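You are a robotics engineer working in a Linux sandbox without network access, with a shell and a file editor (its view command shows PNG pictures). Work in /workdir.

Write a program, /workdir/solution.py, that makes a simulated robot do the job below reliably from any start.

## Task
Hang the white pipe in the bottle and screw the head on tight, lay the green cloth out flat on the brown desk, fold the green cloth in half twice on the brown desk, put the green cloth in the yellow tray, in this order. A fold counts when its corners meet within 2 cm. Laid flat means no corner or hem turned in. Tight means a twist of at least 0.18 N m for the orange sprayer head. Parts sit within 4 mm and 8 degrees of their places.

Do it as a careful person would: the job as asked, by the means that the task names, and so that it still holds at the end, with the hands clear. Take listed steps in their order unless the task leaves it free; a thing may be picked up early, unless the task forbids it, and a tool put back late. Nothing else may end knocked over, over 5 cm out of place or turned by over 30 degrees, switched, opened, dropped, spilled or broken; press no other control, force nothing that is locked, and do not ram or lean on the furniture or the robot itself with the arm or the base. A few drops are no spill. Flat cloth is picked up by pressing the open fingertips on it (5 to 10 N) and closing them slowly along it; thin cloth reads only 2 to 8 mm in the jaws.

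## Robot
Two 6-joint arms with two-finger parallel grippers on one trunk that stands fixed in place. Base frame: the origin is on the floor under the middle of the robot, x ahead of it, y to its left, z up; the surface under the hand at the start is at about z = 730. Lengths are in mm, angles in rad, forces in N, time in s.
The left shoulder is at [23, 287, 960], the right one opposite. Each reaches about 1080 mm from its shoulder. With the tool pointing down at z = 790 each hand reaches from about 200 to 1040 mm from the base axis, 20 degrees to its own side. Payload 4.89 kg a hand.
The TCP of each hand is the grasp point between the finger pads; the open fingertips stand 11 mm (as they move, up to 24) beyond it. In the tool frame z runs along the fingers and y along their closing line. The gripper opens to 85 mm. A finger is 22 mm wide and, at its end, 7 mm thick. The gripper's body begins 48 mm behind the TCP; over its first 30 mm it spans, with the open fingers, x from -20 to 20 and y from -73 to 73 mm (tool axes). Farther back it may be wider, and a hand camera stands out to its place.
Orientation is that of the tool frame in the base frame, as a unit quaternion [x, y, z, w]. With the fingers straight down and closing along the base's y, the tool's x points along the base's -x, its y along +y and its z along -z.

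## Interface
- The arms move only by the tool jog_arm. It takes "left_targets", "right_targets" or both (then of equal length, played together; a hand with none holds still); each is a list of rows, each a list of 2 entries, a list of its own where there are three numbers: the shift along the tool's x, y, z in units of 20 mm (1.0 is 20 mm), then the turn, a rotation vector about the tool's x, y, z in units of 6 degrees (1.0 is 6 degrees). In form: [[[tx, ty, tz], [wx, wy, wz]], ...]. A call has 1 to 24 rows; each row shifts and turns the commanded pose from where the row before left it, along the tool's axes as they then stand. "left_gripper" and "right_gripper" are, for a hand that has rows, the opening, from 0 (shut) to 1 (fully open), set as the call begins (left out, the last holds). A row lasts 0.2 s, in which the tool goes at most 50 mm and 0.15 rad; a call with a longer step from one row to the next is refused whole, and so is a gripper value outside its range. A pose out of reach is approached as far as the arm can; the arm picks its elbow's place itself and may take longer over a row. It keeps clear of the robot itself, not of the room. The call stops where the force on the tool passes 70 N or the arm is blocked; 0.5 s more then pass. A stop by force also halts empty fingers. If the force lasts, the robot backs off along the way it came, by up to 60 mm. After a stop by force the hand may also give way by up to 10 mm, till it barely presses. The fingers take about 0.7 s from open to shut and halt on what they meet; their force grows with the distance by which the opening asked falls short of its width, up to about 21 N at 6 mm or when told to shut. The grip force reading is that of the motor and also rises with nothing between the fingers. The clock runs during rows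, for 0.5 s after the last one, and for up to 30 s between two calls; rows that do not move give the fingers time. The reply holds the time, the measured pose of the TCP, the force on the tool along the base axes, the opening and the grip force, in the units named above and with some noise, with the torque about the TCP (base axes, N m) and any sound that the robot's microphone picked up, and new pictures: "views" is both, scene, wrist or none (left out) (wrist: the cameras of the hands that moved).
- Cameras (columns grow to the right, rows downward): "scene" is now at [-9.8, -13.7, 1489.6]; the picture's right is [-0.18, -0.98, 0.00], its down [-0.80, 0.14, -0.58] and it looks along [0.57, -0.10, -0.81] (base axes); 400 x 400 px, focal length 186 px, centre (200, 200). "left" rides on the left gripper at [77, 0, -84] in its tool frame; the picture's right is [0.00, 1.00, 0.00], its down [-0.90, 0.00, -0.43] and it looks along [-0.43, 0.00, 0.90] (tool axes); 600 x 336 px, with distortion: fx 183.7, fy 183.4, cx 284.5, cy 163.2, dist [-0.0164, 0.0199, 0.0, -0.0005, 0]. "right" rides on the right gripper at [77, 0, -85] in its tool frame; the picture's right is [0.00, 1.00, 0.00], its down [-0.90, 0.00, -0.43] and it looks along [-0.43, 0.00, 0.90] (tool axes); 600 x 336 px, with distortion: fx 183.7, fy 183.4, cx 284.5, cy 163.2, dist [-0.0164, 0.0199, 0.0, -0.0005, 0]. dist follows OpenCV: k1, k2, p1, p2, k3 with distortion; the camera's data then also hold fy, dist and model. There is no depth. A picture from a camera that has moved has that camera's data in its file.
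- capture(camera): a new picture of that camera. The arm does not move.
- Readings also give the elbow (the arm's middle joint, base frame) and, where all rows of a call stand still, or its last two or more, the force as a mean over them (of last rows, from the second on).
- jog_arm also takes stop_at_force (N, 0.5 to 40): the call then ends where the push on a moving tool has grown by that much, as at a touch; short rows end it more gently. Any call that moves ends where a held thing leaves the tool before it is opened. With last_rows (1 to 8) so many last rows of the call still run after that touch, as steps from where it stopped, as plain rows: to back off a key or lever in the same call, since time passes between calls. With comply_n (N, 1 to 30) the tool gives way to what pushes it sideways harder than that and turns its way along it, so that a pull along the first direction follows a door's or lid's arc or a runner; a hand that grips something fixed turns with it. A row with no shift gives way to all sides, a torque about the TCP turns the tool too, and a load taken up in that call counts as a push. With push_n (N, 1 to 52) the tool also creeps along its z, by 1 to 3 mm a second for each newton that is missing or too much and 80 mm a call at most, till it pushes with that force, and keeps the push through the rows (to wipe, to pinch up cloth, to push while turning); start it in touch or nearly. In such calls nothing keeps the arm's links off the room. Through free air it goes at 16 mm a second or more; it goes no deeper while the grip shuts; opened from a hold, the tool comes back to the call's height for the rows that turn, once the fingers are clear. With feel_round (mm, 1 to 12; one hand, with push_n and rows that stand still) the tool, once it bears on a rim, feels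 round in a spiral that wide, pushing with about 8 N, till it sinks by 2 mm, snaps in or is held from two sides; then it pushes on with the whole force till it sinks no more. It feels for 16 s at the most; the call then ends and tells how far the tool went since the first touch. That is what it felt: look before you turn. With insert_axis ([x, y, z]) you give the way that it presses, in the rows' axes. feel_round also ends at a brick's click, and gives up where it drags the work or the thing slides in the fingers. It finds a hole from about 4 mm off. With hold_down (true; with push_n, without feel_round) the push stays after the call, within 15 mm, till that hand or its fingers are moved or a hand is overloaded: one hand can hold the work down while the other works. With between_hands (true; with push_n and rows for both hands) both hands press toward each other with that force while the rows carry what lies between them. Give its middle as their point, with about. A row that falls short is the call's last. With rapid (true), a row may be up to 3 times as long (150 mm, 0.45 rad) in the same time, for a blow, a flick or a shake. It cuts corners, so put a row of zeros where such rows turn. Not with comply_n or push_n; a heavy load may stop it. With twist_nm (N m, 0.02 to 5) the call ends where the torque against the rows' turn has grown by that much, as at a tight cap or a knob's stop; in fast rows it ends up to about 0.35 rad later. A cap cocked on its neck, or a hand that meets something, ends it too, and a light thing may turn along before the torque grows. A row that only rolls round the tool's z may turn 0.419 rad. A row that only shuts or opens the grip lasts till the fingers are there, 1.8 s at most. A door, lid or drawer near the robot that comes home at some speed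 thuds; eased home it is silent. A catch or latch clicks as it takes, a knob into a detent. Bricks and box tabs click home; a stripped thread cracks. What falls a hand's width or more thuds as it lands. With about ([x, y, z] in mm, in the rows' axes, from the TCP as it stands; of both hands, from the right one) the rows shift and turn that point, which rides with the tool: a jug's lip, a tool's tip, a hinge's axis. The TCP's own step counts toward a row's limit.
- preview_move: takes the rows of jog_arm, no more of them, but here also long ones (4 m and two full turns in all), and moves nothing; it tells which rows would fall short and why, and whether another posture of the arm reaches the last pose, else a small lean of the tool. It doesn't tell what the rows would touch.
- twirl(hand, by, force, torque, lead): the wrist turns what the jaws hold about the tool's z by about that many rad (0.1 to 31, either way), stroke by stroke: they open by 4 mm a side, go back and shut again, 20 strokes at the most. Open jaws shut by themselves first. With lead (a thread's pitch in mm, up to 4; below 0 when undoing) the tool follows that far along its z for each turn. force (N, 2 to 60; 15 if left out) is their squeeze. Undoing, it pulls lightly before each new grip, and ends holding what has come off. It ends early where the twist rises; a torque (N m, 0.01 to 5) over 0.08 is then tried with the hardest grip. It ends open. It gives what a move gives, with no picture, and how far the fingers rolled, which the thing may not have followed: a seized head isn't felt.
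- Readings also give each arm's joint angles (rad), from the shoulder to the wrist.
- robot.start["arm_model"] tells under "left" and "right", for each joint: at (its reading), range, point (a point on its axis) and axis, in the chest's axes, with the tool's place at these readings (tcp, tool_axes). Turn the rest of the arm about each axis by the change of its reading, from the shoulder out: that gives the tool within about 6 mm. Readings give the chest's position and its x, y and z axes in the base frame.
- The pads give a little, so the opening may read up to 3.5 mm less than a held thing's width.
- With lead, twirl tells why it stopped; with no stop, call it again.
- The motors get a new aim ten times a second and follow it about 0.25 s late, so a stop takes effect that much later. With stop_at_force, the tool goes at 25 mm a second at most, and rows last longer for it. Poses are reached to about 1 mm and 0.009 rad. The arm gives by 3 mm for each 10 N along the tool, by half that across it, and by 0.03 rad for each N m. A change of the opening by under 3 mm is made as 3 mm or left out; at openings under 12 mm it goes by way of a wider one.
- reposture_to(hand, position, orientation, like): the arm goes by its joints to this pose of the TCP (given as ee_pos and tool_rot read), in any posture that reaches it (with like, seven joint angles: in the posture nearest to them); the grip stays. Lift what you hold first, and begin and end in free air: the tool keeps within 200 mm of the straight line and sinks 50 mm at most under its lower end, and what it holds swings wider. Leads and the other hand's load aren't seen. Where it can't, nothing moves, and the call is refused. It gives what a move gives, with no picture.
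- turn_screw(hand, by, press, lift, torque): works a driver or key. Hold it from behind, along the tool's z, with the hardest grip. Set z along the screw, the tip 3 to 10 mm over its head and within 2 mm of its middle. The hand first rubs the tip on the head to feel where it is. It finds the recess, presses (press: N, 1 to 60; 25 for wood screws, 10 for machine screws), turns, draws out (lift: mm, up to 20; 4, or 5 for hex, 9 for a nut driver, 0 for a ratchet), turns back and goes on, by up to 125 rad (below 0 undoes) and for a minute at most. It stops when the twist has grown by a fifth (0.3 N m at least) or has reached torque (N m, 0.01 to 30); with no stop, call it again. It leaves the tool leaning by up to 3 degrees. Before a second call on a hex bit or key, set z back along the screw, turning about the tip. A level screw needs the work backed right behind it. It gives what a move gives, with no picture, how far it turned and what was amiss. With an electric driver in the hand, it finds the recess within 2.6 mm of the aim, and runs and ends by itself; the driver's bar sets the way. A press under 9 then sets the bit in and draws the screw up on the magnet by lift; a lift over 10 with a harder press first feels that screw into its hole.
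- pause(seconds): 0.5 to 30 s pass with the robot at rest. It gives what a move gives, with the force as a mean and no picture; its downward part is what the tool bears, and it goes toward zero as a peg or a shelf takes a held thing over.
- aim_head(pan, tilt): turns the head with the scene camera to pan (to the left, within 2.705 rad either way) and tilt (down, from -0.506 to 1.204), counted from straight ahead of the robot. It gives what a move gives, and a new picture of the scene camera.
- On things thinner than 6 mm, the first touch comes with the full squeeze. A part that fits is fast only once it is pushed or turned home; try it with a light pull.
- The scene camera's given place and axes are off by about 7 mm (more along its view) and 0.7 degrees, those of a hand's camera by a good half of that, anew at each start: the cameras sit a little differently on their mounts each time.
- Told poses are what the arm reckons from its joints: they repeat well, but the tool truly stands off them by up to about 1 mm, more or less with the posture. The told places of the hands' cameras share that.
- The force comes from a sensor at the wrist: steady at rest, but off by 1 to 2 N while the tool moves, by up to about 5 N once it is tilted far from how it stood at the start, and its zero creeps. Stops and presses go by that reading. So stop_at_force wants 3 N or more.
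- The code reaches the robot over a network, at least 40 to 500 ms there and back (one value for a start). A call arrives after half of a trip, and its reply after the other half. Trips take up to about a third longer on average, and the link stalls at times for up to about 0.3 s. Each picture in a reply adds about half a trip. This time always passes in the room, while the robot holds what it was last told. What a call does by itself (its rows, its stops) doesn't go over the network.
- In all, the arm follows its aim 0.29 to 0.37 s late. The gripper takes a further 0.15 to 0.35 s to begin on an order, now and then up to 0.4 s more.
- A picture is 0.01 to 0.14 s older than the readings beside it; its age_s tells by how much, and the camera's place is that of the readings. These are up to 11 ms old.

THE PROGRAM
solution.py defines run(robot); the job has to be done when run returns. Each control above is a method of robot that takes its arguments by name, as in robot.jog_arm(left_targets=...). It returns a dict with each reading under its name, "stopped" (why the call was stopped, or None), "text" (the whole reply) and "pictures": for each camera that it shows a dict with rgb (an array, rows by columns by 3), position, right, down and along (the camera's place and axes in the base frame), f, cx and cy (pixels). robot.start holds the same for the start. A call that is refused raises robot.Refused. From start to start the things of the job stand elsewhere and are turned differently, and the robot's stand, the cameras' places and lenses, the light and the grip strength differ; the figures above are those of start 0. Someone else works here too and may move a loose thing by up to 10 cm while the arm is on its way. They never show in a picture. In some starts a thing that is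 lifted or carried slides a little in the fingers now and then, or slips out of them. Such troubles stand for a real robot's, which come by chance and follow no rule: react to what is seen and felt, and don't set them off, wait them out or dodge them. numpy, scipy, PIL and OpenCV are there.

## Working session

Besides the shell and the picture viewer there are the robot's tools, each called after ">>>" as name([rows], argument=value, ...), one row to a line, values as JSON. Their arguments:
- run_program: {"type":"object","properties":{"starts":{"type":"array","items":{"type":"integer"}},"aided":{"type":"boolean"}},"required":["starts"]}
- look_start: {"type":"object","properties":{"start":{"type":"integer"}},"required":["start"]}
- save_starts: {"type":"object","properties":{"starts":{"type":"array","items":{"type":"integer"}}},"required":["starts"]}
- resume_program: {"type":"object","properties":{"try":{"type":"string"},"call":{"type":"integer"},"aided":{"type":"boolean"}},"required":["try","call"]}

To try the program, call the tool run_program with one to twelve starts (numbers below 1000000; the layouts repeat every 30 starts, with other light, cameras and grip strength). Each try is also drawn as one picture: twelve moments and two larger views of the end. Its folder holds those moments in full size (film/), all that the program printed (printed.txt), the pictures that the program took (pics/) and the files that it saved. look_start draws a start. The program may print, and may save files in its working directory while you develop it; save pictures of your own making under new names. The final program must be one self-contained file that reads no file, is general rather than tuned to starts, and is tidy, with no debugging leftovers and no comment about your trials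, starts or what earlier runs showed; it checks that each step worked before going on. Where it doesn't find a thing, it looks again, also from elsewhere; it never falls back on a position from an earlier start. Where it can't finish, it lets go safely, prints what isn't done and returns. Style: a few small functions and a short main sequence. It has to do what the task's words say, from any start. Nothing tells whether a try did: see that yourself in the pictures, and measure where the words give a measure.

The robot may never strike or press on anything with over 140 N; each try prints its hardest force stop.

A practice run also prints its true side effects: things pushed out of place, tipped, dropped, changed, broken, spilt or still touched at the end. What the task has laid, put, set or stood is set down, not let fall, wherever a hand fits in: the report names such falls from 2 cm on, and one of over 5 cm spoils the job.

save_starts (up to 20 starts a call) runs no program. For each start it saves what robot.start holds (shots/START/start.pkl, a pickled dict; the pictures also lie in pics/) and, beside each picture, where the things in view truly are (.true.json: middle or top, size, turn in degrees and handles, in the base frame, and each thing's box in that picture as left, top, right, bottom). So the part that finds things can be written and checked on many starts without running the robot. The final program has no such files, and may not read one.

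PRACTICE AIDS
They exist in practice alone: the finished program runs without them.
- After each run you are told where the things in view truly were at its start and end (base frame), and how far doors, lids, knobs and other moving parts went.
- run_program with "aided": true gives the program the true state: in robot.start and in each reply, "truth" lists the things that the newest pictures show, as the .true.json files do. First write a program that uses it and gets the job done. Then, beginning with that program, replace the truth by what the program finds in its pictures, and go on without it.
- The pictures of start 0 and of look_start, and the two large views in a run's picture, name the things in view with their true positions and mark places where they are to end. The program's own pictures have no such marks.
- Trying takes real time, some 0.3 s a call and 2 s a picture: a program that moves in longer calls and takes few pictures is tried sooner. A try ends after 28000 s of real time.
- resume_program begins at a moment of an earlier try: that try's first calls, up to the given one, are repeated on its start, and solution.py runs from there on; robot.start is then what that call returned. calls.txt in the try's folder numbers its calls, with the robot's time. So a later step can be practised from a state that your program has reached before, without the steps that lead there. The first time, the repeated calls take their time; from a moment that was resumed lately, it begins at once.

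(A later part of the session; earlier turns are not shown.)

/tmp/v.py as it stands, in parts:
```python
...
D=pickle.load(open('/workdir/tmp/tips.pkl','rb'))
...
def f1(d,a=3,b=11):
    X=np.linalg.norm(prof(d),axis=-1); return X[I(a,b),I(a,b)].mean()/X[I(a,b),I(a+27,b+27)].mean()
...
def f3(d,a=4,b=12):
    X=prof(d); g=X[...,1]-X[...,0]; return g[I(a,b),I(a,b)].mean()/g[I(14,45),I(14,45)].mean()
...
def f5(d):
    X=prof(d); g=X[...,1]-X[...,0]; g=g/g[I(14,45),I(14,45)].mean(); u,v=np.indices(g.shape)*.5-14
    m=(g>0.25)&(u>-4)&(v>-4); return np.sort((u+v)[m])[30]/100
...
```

```bash
cd /workdir/dev; cat >> /tmp/v.py <<'E'
print()
rows=[(d['in'],f3(d),f5(d)*100,f1(d),d.get('name'),) for d in D]
print(D[0].keys())
for r,d in zip(rows,D):
    if r[0]>=8 or r[1]<0.42 or r[2]>=14: print('in %5.1f f3 %.2f f5 %4.1f f1 %.2f'%r[:4], {k:(np.round(v,2) if not isinstance(v,str) else v) for k,v in d.items() if k not in('rgb','L','in') and np.size(v)<5})
E
python3 /tmp/v.py
```

```text
f1 bad(>=14): [36, 96, 65, 14, 27, 20, 30, 57, 85, 98, 93, 89, 119, 92, 117, 122, 49]
   8..14: [25, 32, 43, 46, 48, 51, 51, 52, 52, 53, 56, 56, 61, 65, 66, 67, 81, 82, 91, 102, 110, 138, 162, 208]
   good worst: [28, 28, 37, 37, 40, 42, 42, 43, 44, 46, 47, 48, 50, 51, 51, 52, 52, 52, 53, 54, 54, 54, 56, 56, 57, 58, 58, 59, 59, 60] median 107
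f2 bad(>=14): [17, 27, 20, 19, 32, 23, 27, 41, 51, 92, 86, 61, 158, 110, 108, 111, 54]
   8..14: [16, 24, 25, 32, 35, 47, 47, 48, 48, 56, 65, 67, 67, 73, 73, 74, 75, 75, 78, 89, 100, 102, 102, 369]
   good worst: [16, 19, 23, 23, 24, 30, 32, 33, 37, 39, 39, 40, 42, 42, 42, 43, 47, 49, 51, 51, 56, 56, 56, 58, 59, 59, 60, 60, 60, 60] median 93
f3 bad(>=14): [10, 13, 11, 15, 27, 20, 28, 37, 50, 64, 48, 47, 117, 99, 112, 111, 31]
   8..14: [7, 14, 17, 17, 19, 29, 32, 32, 36, 37, 41, 42, 43, 44, 45, 47, 55, 66, 66, 82, 89, 91, 95, 109]
   good worst: [8, 13, 14, 15, 18, 19, 22, 28, 28, 29, 30, 30, 31, 31, 32, 32, 32, 34, 36, 37, 38, 41, 41, 42, 45, 45, 46, 46, 47, 48] median 81
f4 bad(>=14): [20, 20, 20, 19, 18, 18, 18, 15, 12, 6, 14, 15, 7, 9, 9, 9, 17]
   8..14: [21, 20, 20, 19, 17, 17, 17, 17, 17, 17, 16, 16, 16, 16, 16, 15, 13, 13, 12, 11, 11, 7, 5, 2]
   good worst: [19, 18, 18, 18, 17, 17, 16, 16, 16, 16, 16, 16, 16, 16, 15, 15, 15, 15, 15, 15, 15, 15, 15, 15, 15, 15, 15, 15, 15, 15] median 11
f5 bad(>=14): [20, 19, 18, 18, 17, 18, 17, 13, 11, 5, 13, 13, 6, 8, 8, 8, 16]
   8..14: [20, 19, 19, 18, 16, 16, 16, 16, 16, 16, 15, 15, 15, 15, 15, 14, 12, 11, 11, 11, 10, 6, 4, 0]
   good worst: [18, 17, 17, 17, 16, 15, 15, 15, 15, 15, 15, 15, 14, 14, 14, 14, 14, 14, 14, 14, 14, 14, 14, 14, 14, 14, 14, 14, 14, 13] median 10

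dict_keys(['r', 'n', 'fit', 'off', 'rgb', 'green', 'mask', 'in', 'L'])
in  32.6 f3 0.11 f5 20.0 f1 0.36 {'r': '058/257', 'n': '556', 'fit': np.float64(0.69), 'off': array([28.64, 17.48,  1.  ])}
in  27.7 f3 0.14 f5 19.0 f1 0.96 {'r': '058/252', 'n': '379', 'fit': np.float64(0.48), 'off': array([12.34, 26.86, 11.  ])}
in  26.5 f3 0.12 f5 18.5 f1 0.65 {'r': '065/340', 'n': '171', 'fit': np.float64(0.76), 'off': array([21.17, 16.29, 23.  ])}
in  24.9 f3 0.15 f5 18.0 f1 0.15 {'r': '067/422', 'n': '220', 'fit': np.float64(0.77), 'off': array([16.98, 18.25,  1.  ])}
in  24.3 f3 0.28 f5 17.0 f1 0.28 {'r': '067/422', 'n': '243', 'fit': np.float64(0.74), 'off': array([16.2 , 18.14,  1.  ])}
in  23.6 f3 0.21 f5 18.0 f1 0.21 {'r': '067/434', 'n': '284', 'fit': np.float64(0.73), 'off': array([18.38, 15.06,  1.  ])}
in  23.4 f3 0.28 f5 17.5 f1 0.31 {'r': '058/254', 'n': '234', 'fit': np.float64(0.7), 'off': array([17.14, 15.9 ,  1.  ])}
in  21.1 f3 0.37 f5 13.5 f1 0.58 {'r': '058/250', 'n': '357', 'fit': np.float64(0.58), 'off': array([19.04, 10.87,  1.  ])}
in  21.1 f3 0.51 f5 11.5 f1 0.86 {'r': '058/250', 'n': '370', 'fit': np.float64(0.69), 'off': array([18.27, 11.61,  1.  ])}
in  20.7 f3 0.65 f5  5.5 f1 0.98 {'r': '058/257', 'n': '569', 'fit': np.float64(0.56), 'off': array([-1.97, 31.3 ,  2.  ])}
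in  20.5 f3 0.48 f5 13.0 f1 0.94 {'r': '058/252', 'n': '392', 'fit': np.float64(0.51), 'off': array([ 7.5 , 21.43, 14.  ])}
in  19.3 f3 0.48 f5 13.5 f1 0.89 {'r': '065/340', 'n': '151', 'fit': np.float64(0.78), 'off': array([16.94, 10.36, 19.  ])}
in  16.6 f3 1.17 f5  6.5 f1 1.20 {'r': '067/434', 'n': '261', 'fit': np.float64(0.5), 'off': array([22.71,  0.83,  1.  ])}
in  16.2 f3 1.00 f5  8.5 f1 0.92 {'r': '058/254', 'n': '221', 'fit': np.float64(0.67), 'off': array([19.69,  3.23,  1.  ])}
in  15.9 f3 1.12 f5  8.0 f1 1.18 {'r': '058/250', 'n': '750', 'fit': np.float64(0.68), 'off': array([19.19,  3.34,  1.  ])}
in  14.9 f3 1.11 f5  8.0 f1 1.22 {'r': '058/250', 'n': '737', 'fit': np.float64(0.69), 'off': array([18.44,  2.66,  1.  ])}
in  14.5 f3 0.32 f5 16.0 f1 0.49 {'r': '067/430', 'n': '230', 'fit': np.float64(0.77), 'off': array([16.54,  3.97, 15.  ])}
in  13.0 f3 0.66 f5 11.5 f1 0.82 {'r': '065/378', 'n': '93', 'fit': np.float64(0.84), 'off': array([ 8.26, 10.07, 15.  ])}
in  12.8 f3 0.15 f5 19.0 f1 0.33 {'r': '058/257', 'n': '209', 'fit': np.float64(0.73), 'off': array([10.01,  8.14, 15.  ])}
in  11.3 f3 0.43 f5 15.5 f1 0.66 {'r': '064/310', 'n': '336', 'fit': np.float64(0.8), 'off': array([ 7.01,  8.97, 13.  ])}
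in  11.2 f3 0.37 f5 16.0 f1 0.62 {'r': '064/310', 'n': '323', 'fit': np.float64(0.79), 'off': array([ 7.72,  8.17, 13.  ])}
in  11.2 f3 0.19 f5 18.0 f1 0.43 {'r': '058/246', 'n': '219', 'fit': np.float64(0.75), 'off': array([11.01,  4.86, 13.  ])}
in  11.2 f3 0.83 f5  0.5 f1 2.09 {'r': '067/401', 'n': '205', 'fit': np.float64(0.6), 'off': array([10.15,  5.65, 26.  ])}
in  11.0 f3 0.08 f5 20.0 f1 0.52 {'r': '058/255', 'n': '688', 'fit': np.float64(0.68), 'off': array([10.32,  5.26,  5.  ])}
in  10.7 f3 0.29 f5 16.0 f1 0.52 {'r': '058/257', 'n': '555', 'fit': np.float64(0.68), 'off': array([ 9.78,  5.34, 13.  ])}
in  10.6 f3 0.90 f5  6.5 f1 1.38 {'r': '065/340', 'n': '171', 'fit': np.float64(0.86), 'off': array([ 0.25, 14.7 ,  1.  ])}
in  10.2 f3 0.32 f5 15.5 f1 1.11 {'r': '064/303', 'n': '236', 'fit': np.float64(0.76), 'off': array([11.98,  2.52, 15.  ])}
in  10.1 f3 0.45 f5 14.5 f1 0.51 {'r': '058/255', 'n': '245', 'fit': np.float64(0.8), 'off': array([10.44,  3.87, 11.  ])}
in   9.6 f3 0.91 f5 10.5 f1 0.81 {'r': '065/378', 'n': '113', 'fit': np.float64(0.85), 'off': array([ 6.42,  7.15, 13.  ])}
in   9.5 f3 0.32 f5 16.0 f1 0.49 {'r': '058/246', 'n': '232', 'fit': np.float64(0.8), 'off': array([ 8.83,  4.64, 13.  ])}
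in   9.2 f3 0.66 f5 11.5 f1 0.92 {'r': '058/249', 'n': '240', 'fit': np.float64(0.77), 'off': array([ 6.42,  6.59, 13.  ])}
in   9.1 f3 1.10 f5  4.0 f1 1.02 {'r': '065/340', 'n': '151', 'fit': np.float64(0.88), 'off': array([ 1.04, 11.9 ,  1.  ])}
in   9.1 f3 0.41 f5 15.0 f1 0.46 {'r': '058/247', 'n': '199', 'fit': np.float64(0.72), 'off': array([ 8.17,  4.65, 14.  ])}
in   8.8 f3 0.47 f5 15.0 f1 0.66 {'r': '065/342', 'n': '108', 'fit': np.float64(0.75), 'off': array([ 6.72,  5.77, 12.  ])}
in   8.7 f3 0.17 f5 16.5 f1 0.57 {'r': '065/372', 'n': '109', 'fit': np.float64(0.66), 'off': array([11.67,  0.63,  1.  ])}
in   8.6 f3 0.37 f5 16.0 f1 0.67 {'r': '067/402', 'n': '291', 'fit': np.float64(0.73), 'off': array([7.43, 4.74, 8.  ])}
in   8.6 f3 0.55 f5 12.5 f1 0.52 {'r': '065/342', 'n': '107', 'fit': np.float64(0.66), 'off': array([12.09,  0.06,  6.  ])}
in   8.3 f3 0.43 f5 16.5 f1 0.53 {'r': '065/348', 'n': '155', 'fit': np.float64(0.66), 'off': array([12.36, -0.57,  1.  ])}
in   8.3 f3 0.45 f5 15.0 f1 0.57 {'r': '058/255', 'n': '701', 'fit': np.float64(0.78), 'off': array([7.39, 4.34, 1.  ])}
in   8.2 f3 0.18 f5 19.0 f1 0.25 {'r': '058/251', 'n': '219', 'fit': np.float64(0.64), 'off': array([11.26,  0.4 ,  2.  ])}
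in   8.1 f3 0.95 f5 11.0 f1 1.62 {'r': '065/370', 'n': '122', 'fit': np.float64(0.69), 'off': array([18.55, -7.1 ,  1.  ])}
in   8.0 f3 0.39 f5 15.5 f1 0.56 {'r': '064/303', 'n': '237', 'fit': np.float64(0.73), 'off': array([11.03,  0.26,  1.  ])}
in   8.0 f3 0.08 f5 18.0 f1 0.54 {'r': '058/257', 'n': '556', 'fit': np.float64(0.66), 'off': array([13.86, -2.61,  3.  ])}
in   7.9 f3 0.43 f5 14.0 f1 1.29 {'r': '064/310', 'n': '322', 'fit': np.float64(0.77), 'off': array([10.48,  0.71, 11.  ])}
in   7.6 f3 0.31 f5 14.0 f1 2.33 {'r': '064/308', 'n': '201', 'fit': np.float64(0.75), 'off': array([ 6.39,  4.38, 16.  ])}
in   7.4 f3 0.23 f5 17.5 f1 0.38 {'r': '058/255', 'n': '634', 'fit': np.float64(0.43), 'off': array([5.82, 4.64, 4.  ])}
in   7.3 f3 0.52 f5 15.5 f1 0.62 {'r': '065/374', 'n': '130', 'fit': np.float64(0.76), 'off': array([6.02, 4.27, 1.  ])}
in   6.8 f3 0.34 f5 15.0 f1 0.41 {'r': '067/438', 'n': '216', 'fit': np.float64(0.74), 'off': array([10.86, -1.19,  4.  ])}
in   6.7 f3 0.47 f5 14.0 f1 1.04 {'r': '067/436', 'n': '234', 'fit': np.float64(0.82), 'off': array([ 6.18,  3.36, 12.  ])}
in   6.7 f3 0.18 f5 17.5 f1 0.43 {'r': '063/282', 'n': '243', 'fit': np.float64(0.74), 'off': array([8.32, 1.13, 1.  ])}
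in   6.3 f3 0.29 f5 15.0 f1 0.56 {'r': '063/273', 'n': '165', 'fit': np.float64(0.73), 'off': array([ 8.92, -0.07,  2.  ])}
in   6.3 f3 0.61 f5 14.0 f1 0.78 {'r': '063/298', 'n': '148', 'fit': np.float64(0.8), 'off': array([ 9.73, -0.89,  1.  ])}
in   6.2 f3 0.15 f5 17.5 f1 0.55 {'r': '064/302', 'n': '284', 'fit': np.float64(0.72), 'off': array([10.12, -1.3 ,  1.  ])}
in   6.2 f3 0.55 f5 14.0 f1 0.72 {'r': '064/304', 'n': '192', 'fit': np.float64(0.77), 'off': array([ 9.05, -0.3 ,  1.  ])}
in   6.0 f3 0.32 f5 15.0 f1 0.60 {'r': '064/309', 'n': '180', 'fit': np.float64(0.75), 'off': array([12.06, -3.57,  1.  ])}
in   5.6 f3 0.33 f5 16.0 f1 0.47 {'r': '065/332', 'n': '110', 'fit': np.float64(0.77), 'off': array([ 8.18, -0.29,  1.  ])}
in   5.6 f3 0.42 f5 15.0 f1 0.71 {'r': '064/314', 'n': '283', 'fit': np.float64(0.72), 'off': array([ 8.1 , -0.21,  1.  ])}
in   5.1 f3 0.53 f5 14.5 f1 0.87 {'r': '065/342', 'n': '128', 'fit': np.float64(0.69), 'off': array([6.75, 0.43, 1.  ])}
in   4.7 f3 0.58 f5 14.0 f1 1.17 {'r': '064/318', 'n': '343', 'fit': np.float64(0.66), 'off': array([3.77, 2.87, 1.  ])}
in   4.4 f3 0.14 f5 13.0 f1 0.28 {'r': '058/250', 'n': '738', 'fit': np.float64(0.49), 'off': array([-8.63, 14.8 ,  3.  ])}
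in   4.2 f3 0.41 f5 12.5 f1 0.94 {'r': '063/280', 'n': '212', 'fit': np.float64(0.73), 'off': array([ 8.6, -2.7,  1. ])}
in   4.0 f3 0.32 f5 14.5 f1 0.59 {'r': '065/358', 'n': '160', 'fit': np.float64(0.7), 'off': array([ 9.31, -3.59,  1.  ])}
in   3.9 f3 0.38 f5 15.5 f1 0.43 {'r': '063/294', 'n': '139', 'fit': np.float64(0.76), 'off': array([ 7.69, -2.23,  1.  ])}
in   3.8 f3 0.32 f5 14.0 f1 0.91 {'r': '064/308', 'n': '202', 'fit': np.float64(0.73), 'off': array([11.11, -5.76,  3.  ])}
in   3.7 f3 0.57 f5 14.0 f1 0.63 {'r': '058/251', 'n': '232', 'fit': np.float64(0.79), 'off': array([ 5.8, -0.5,  2. ])}
in   3.6 f3 0.58 f5 14.0 f1 0.67 {'r': '065/332', 'n': '130', 'fit': np.float64(0.79), 'off': array([ 6.97, -1.83,  1.  ])}
in   3.5 f3 0.45 f5 14.5 f1 0.51 {'r': '065/362', 'n': '145', 'fit': np.float64(0.78), 'off': array([4.69, 0.28, 8.  ])}
in   3.2 f3 0.63 f5 14.0 f1 0.66 {'r': '064/302', 'n': '297', 'fit': np.float64(0.76), 'off': array([ 5.89, -1.36,  1.  ])}
in   3.2 f3 0.15 f5 14.5 f1 0.53 {'r': '065/370', 'n': '103', 'fit': np.float64(0.71), 'off': array([10.77, -6.28,  1.  ])}
in   2.7 f3 0.30 f5 12.0 f1 0.52 {'r': '064/318', 'n': '343', 'fit': np.float64(0.65), 'off': array([13.32, -9.45,  1.  ])}
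in   2.5 f3 0.37 f5 14.5 f1 1.49 {'r': '058/255', 'n': '687', 'fit': np.float64(0.66), 'off': array([ 3.81, -0.22,  7.  ])}
in   2.4 f3 0.49 f5 14.0 f1 1.26 {'r': '058/257', 'n': '208', 'fit': np.float64(0.65), 'off': array([ 4.77, -1.38,  7.  ])}
in   2.2 f3 0.28 f5 10.5 f1 1.45 {'r': '058/252', 'n': '380', 'fit': np.float64(0.55), 'off': array([ 7.53, -4.49, 16.  ])}
in   1.8 f3 0.32 f5 14.5 f1 0.53 {'r': '067/400', 'n': '198', 'fit': np.float64(0.73), 'off': array([ 7.3 , -4.68,  4.  ])}
in  -0.7 f3 0.19 f5 11.0 f1 0.29 {'r': '065/358', 'n': '140', 'fit': np.float64(0.61), 'off': array([ 14.03, -15.06,   1.  ])}
in  -3.2 f3 0.29 f5 10.5 f1 0.38 {'r': '063/298', 'n': '148', 'fit': np.float64(0.57), 'off': array([  9.16, -13.74,  11.  ])}
```

```bash
cd /workdir/dev; ls; grep -l tips.pkl *.py /tmp/*.py
```

```text
arc.py
base.py
bottle.py
bottle_old.py
c.sh
chain.py
cl.py
cloth.py
cloth_old.py
core.py
cv.py
dbg.py
e1.py
e10.py
e11.py
e12.py
e13.py
e14.py
e15.py
e16.py
e17.py
e18.py
e19.py
e2.py
e20.py
e21.py
e22.py
e23.py
e24.py
e25.py
e26.py
e27.py
e28.py
e29.py
e3.py
e30.py
e31.py
e32.py
e33.py
e34.py
e35.py
e36.py
e37.py
e38.py
e4.py
e5.py
e6.py
e7.py
e8.py
e9.py
ends.py
f
f2.py
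f_050
f_051
f_058
f_063
f_064
f_065
f_066
final_066.py
flat.py
flib.py
fold.py
ft.py
hist.py
kc.py
kh.py
kin_test.py
kt.py
last.sh
lg.sh
mix.py
mk.sh
mkf.sh
mkres.py
mkres2.py
mock.py
mont.py
moved.py
ortho.py
parts.py
pics.sh
pre.py
raw.py
rep.py
rv.py
s.py
see.py
seq.py
sh.py
sheet.py
sq.sh
st1.py
t_a.py
t_air.py
t_b.py
t_c.py
t_c2.py
t_cal.py
t_cal2.py
t_cal3.py
t_clean.py
t_close.py
t_d.py
t_e.py
t_e2.py
t_ear.py
t_ear2.py
t_ear3.py
t_ear4.py
t_f.py
t_fh.py
t_fin.py
t_first.py
t_first2.py
t_flat.py
t_g.py
t_h.py
t_h2.py
t_hem.py
t_hem2.py
t_hv.py
t_in.py
t_in2.py
t_init.py
t_insp.py
t_k.py
t_later.py
t_p.py
t_pil.py
t_r.py
t_roll.py
t_s.py
t_seq.py
t_tip.py
t_tip2.py
t_tip3.py
t_trail.py
t_tray.py
t_tray2.py
t_u.py
t_v.py
tell.py
tlib.py
top.py
v.py
zc.py
t_tip3.py
/tmp/v.py
```

```bash
cd /workdir/dev; python3 s.py 067 c 422 434 433 2>&1 | cut -c1-2500
```

```text
422: 149 edge -1 drag shake p3.2 open80 1,1 p2.4 hk0/7 hem p2.8 S326 B0 p7.6 S224 [307x271 g18 a89] o96 [312x273 g16 a92] o99 fits 85 71 72 70 sides 277 275 314 302 true 257 263 314 298 415 388 z 1 1 3 1 pr24 1/1 0/1 pr9 0/1 0/1 pr24 14/1 2/1 pr9 11/1 2/1 fits 85 71 82 81 sides 276 277 314 319 true 259 270 313 299 418 391 z 1 1 1 1 t541 |#244 p2.4,2.4 S282 F0 10/26 F1 12/26 [139x309 g9] over16 18/1 -2/3 err -4,6 1,1 s 18/1 -2/3 > 18/3 -2/3 w2.4 bite14 arc max27 9/0/2 0/-10/1 8/1/9 -17/8/7 t36 F2 max28 9/0/2 0/-9/1 8/1/6 -17/8/7 t26 pr24 max30 6/-6/2 6/6/1 6/-7/7 -19/8/7 t23 pr9 max32 6/-7/2 7/5/1 6/-7/7 -20/9/7 t23 P max32 10/0/2 1/-9/1 9/0/7 -20/7/7 t23 [144x142 g15] 81:133/-8 69:3/-12 K-4/-5 moved max32 10/0/2 1/-9/1 9/0/7 -20/7/7 t23 over-300 h3.14 -2,-3 run24 moved max33 10/1/2 1/-7/-1 8/0/7 -21/5/6 t26 over15 h1.17 0,4 run14 moved max32 10/1/2 2/-7/-1 9/0/7 -21/5/6 t26 over17 h1.15 0,3 run12 moved max32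 10/1/2 1/-7/-1 9/0/7 -21/5/7 t26 over17 h1.18 -4,2 run12 moved max31 9/1/1 1/-8/-2 9/0/7 -21/6/7 t26 over17 h1.19 -4,0 run12 AGAIN the folded cloth would not slide#315 recentre open79 ? p3.6 hem hem hem hem [124x140 g30 a16] o22 recentre open81 ? p3.2 hem hem hem hem [132x159 g40 a17] o19 AGAIN time#431 TROUBLE time#431 t76/2 rim 14 [-66.0, 36.0] t76/2 END max64 t63 t1021
```

```bash
cd /workdir/dev; cat t_tip3.py; cat rep.py mkf.sh; cat f/z_dbg.py | head -60; python3 s.py 067 c 433 434 2>&1 | cut -c1-2500;  python3 s.py 067 f 433 434 2>&1 | cut -c1-2500
```

```text
import sys,glob,re,pickle,numpy as np,cv2
sys.path.insert(0,'/workdir/dev'); import final_066 as S
from multiprocessing import Pool
def load(r,n):
    d=pickle.load(open(r+'/c%03d.pkl'%int(n),'rb')); h=d['cam']
    p=np.array(d['now'][h+'_ee_pos']); R=S.Rot.from_quat(d['now'][h+'_tool_rot']).as_matrix()
    v=S.View(d['pic'],R@d['shift'])
    for part in S.gripper_parts(d['now'][h+'_width']): v.hide(p+part@R.T)
    return d,v,p
def one(a):
    r,n=a; out=[]
    try:
        d,v,p=load(r,n); K=np.array(d['truth']['green cloth']['own_corners']); cl=S.Cloth(v,p)
    except Exception as e: return out
    near=K[np.argsort(np.linalg.norm(K-p,axis=1))[:2]]
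    for k in near:
        c=next((c for c in cl.corners() if S.dist(c.place,S.at(k,730))<45),None)
        if c is None: continue
        g=S.lattice(np.arange(-14,50,0.5),np.arange(-14,50,0.5)).reshape(128,128,2)
        P=S.at(c.place,732)+g[...,:1]*c.sides[0]+g[...,1:]*c.sides[1]
        out.append(dict(r=r.split('/')[-1].replace('_start','/'),n=n,fit=c.fit,off=((k-c.place)@c.sides[0],(k-c.place)@c.sides[1],k[2]-730),rgb=v.sample(P,v.rgb),green=cl.plan.read(cl.green,P),mask=cl.plan.read(cl.mask.astype(np.float32),P)))
    return out
if __name__=='__main__':
    jobs=[(r,n) for r in sorted(glob.glob('/workdir/runs/05[6-9]_start*')+glob.glob('/workdir/runs/06[0-57]_start*')) for n in re.findall(r'#(\d+) capture \w+ inspect_corners',open(r+'/log.txt').read())]
    with Pool(8) as p: D=sum(p.map(one,jobs),[])
    pickle.dump(D,open('/workdir/tmp/tips.pkl','wb')); print(len(jobs),len(D))
def rep(path, *pairs):
    path = '/workdir/dev/f/' + path; s = open(path).read()
    for a, b in zip(pairs[::2], pairs[1::2]):
        assert s.count(a) == 1, (s.count(a), a)
        s = s.replace(a, b)
    open(path, 'w').write(s)
#!/bin/bash
# mkf.sh [final | extra dev file]: builds ../solution.py
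cd /workdir/dev/f
if [ "$1" = final ]; then cat a_rig.py b_see.py c_bottle.py d_cloth.py e_main.py | grep -v '#dbg' > /workdir/solution.py
else cat a_rig.py b_see.py c_bottle.py d_cloth.py e_main.py z_dbg.py $1 > /workdir/solution.py; fi
python3 -m py_compile /workdir/solution.py && wc -l /workdir/solution.py


import pickle, os, sys, time, traceback
G = {}
def things(r):
    return {x['name']: x for x in r.get('truth') or []}
def fmt(x):
    if isinstance(x, np.ndarray): return str(np.round(x, 1).tolist())
    if isinstance(x, (float, np.floating)): return '%.2f' % x
    return str(x)
def log(*a):
    with open('log.txt', 'a') as f: print(*[fmt(x) for x in a], file=f)
def extra(r):
    return [l[:200] for l in r['text'].split('\n') if not l.startswith(('left_', 'right_', 'chest', 'head pan', 't:', 'right joints', 'left joints', 'stops so far'))]
def truth_line(r):
    T = things(r); out = []
    for k in ('small bottle', 'suction pipe', 'orange sprayer head', 'yellow tray'):
        if k in T: out.append('%s %s y%d t%d' % (k.split()[-1], [int(v) for v in T[k]['centre']], T[k]['yaw'], T[k]['tilt']))
    c = T.get('green cloth')
    if c: out.append('cloth %s %.2f top %d' % ([[int(v) for v in p] for p in c['own_corners']], c['lies_open'], c['top_z']))
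    return out
class Spy:
    def __init__(s, robot):
        s.r = robot; s.start = robot.start; s.Refused = robot.Refused; s.n = 0; s.seen = {}; s.last = robot.start; s.truth = things(robot.start); G['spy'] = s
    def __getattr__(s, name):
        def call(**kw):
            r = getattr(s.r, name)(**kw); s.n += 1
            f = sys._getframe(1); who = []
            while f is not None:
                if f.f_code.co_filename.endswith('solution.py') and f.f_code.co_name not in ('jog', 'travel', 'go', 'shift', 'run', 'look', 'look_from', 'main', '<listcomp>', '<dictcomp>', '<genexpr>'): who.append(f.f_code.co_name)
                f = f.f_back
            who = '<'.join(who[:3])
            s.truth.update(things(r))
            if name == 'capture':
                cam = kw['camera']
                pickle.dump(dict(pic=r['pictures'][cam], truth=things(r), who=who, cam=cam, shift=s.rig.camera_shift[cam], now={k: v for k, v in s.last.items() if k.startswith(('left_', 'right_'))}), open('c%03d.pkl' % s.n, 'wb'))
                log('#%d' % s.n, 'capture', cam, who)
            elif 't' in r and 'left_ee_pos' in r:
                s.last = r
                hs = [h for h in HANDS if h + '_targets' in kw or kw.get('hand') == h]
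                log('#%d' % s.n, 't%.0f' % r['t'], who, {k: round(v, 2) for k, v in kw.items() if not k.endswith('_targets')} or '', *['%s %s F%s Tz%.2f w%.1f g%.0f' % (h[0], r[h + '_ee_pos'], [round(v) for v in r[h + '_ft_force']], r[h + '_torque'][2], r[h + '_width'], r[h + '_grasp_force']) for h in hs], *extra(r))
            else: log('#%d' % s.n, name, who, r['text'][:300].replace('\n', ' | '))
            new = [l for l in truth_line(r) if s.seen.get(l.split()[0]) != l]
            for l in new: s.seen[l.split()[0]] = l
            if new: log('      =', *new)
            return r
        return call
def safe(f):
    def g(*a):
        try: return f(*a)
        except KeyError: return ''
    return g
def TK(): return np.array(G['spy'].truth['green cloth']['own_corners'], float)
@safe
def pairs():
    K = TK(); return '/'.join(str(v) for v in sorted(int(dist(K[i], K[j])) for i, j in combinations(range(4), 2))[:2])
@safe
def opened(): return 'o%d' % (100 * G['spy'].truth['green cloth']['lies_open'])
@safe
def true_sides(places):
433: 127 edge -1 drag clean88 -2,0 p2.3 hk1/7 hk0/6 hem p2.8 S362 B1 p3.7 S212 [255x286 g41 a71] o75 [255x286 g41 a71] o75 p2.3 p3.7 S228 [268x298 g43 a82] o85 [268x298 g43 a82] o85 p2.8 p2.1 S242 [282x272 g13 a83] o89 [282x272 g13 a83] o89 p2.8 p10.8 S242 [312x274 g14 a93] o99 [312x274 g9 a94] o100 fits 74 86 77 86 sides 279 282 310 317 true 274 276 310 315 416 416 z 1 1 3 1 pr24 -2/1 0/3 pr9 -4/1 -1/3 pr24 0/1 6/1 pr9 -2/1 6/1 fits 79 85 76 85 sides 278 283 310 315 true 275 276 312 315 417 417 z 1 1 3 1 t568 |#269 p2.8,2.8 S282 F0 3/13 F1 3/13 [138x308 g12] over10 16/-7 14/-7 err 2,-5 -1,-1 s 16/-7 14/-7 > 18/0 16/-1 w2.3 bite13 arc max39 5/0/13 -17/-1/31 7/6/1 4/-3/1 t31 F2 max16 3/-1/5 -8/-2/8 3/6/1 0/-3/1 t18 pr24 max14 3/-1/5 -4/6/6 -2/-7/1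 2/2/1 t16 pr9 max14 3/-1/3 -3/6/5 -2/-7/1 2/2/1 t16 P max14 3/-1/3 -7/-2/5 3/6/1 0/-3/1 t16 [136x134 g13] 85:0/-9 84:130/-9 K-6/0 moved max14 3/-1/3 -7/-2/5 3/6/1 0/-3/1 t16 over-302 h-3.12 3,-1 run30 moved max16 3/-2/1 -7/-1/4 3/6/-4 0/-2/-4 t17 over25 h1.12 -4,-4 t62/1 rim 14 [-55.0, 252.0] t65/1 moved max16 3/-2/1 -7/-2/4 3/6/-4 0/-2/-4 t17 over24 h1.11 -4,-5 s 34/1 29/4 26/-4 33/-4 > 32/17 28/15 26/12 33/13 w3.9 clamp max15 3/0/37 -4/6/36 -1/-8/34 2/2/36 t39 slant0 air max18 1/-2/446 -4/-7/440 0/9/445 2/0/447 t447 down max19 0/-2/54 -1/-8/49 0/9/55 1/1/57 t57 T0 max21 4/-1/6 2/-8/5 -6/8/16 0/1/12 t21 bite31/38 pr24 max20 4/-1/6 1/-8/5 -6/8/15 0/1/12 t21 pr9 max21 4/-1/6 2/-8/5 -5/7/16 0/1/12 t21 T max21 4/-1/6 2/-8/5 -5/7/16 0/1/12 t21 [128x142 g8] t64/1 rim 14 [190.0, -435.0] t91/2 END max21 t20 t792
433: |#269 p2.8,2.8 S282 F0 3/13 F1 3/13 [138x308 g12] over10 16/-7 14/-7 err 2,-5 -1,-1 s 16/-7 14/-7 > 18/0 16/-1 w2.3 bite13 arc max39 5/0/13 -17/-1/31 7/6/1 4/-3/1 t31 F2 max16 3/-1/5 -8/-2/8 3/6/1 0/-3/1 t18 pr24 max14 3/-1/5 -4/6/6 -2/-7/1 2/2/1 t16 pr9 max14 3/-1/3 -3/6/5 -2/-7/1 2/2/1 t16 P max14 3/-1/3 -7/-2/5 3/6/1 0/-3/1 t16 [136x134 g13] 85:0/-9 84:130/-9 K-6/0 moved max14 3/-1/3 -7/-2/5 3/6/1 0/-3/1 t16 over-302 h-3.12 3,-1 run30 moved max16 3/-2/1 -7/-1/4 3/6/-4 0/-2/-4 t17 over25 h1.12 -4,-4 t62/1 rim 14 [-55.0, 252.0] t65/1 moved max16 3/-2/1 -7/-2/4 3/6/-4 0/-2/-4 t17 over24 h1.11 -4,-5 s 34/1 29/4 26/-4 33/-4 > 32/17 28/15 26/12 33/13 w3.9 clamp max15 3/0/37 -4/6/36 -1/-8/34 2/2/36 t39 slant0 air max18 1/-2/446 -4/-7/440 0/9/445 2/0/447 t447 down max19 0/-2/54 -1/-8/49 0/9/55 1/1/57 t57 T0 max21 4/-1/6 2/-8/5 -6/8/16 0/1/12 t21 bite31/38 pr24 max20 4/-1/6 1/-8/5 -6/8/15 0/1/12 t21 pr9 max21 4/-1/6 2/-8/5 -5/7/16 0/1/12 t21 T max21 4/-1/6 2/-8/5 -5/7/16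 0/1/12 t21 [128x142 g8] t64/1 rim 14 [190.0, -435.0] t91/2 END max21 t20 t792
```

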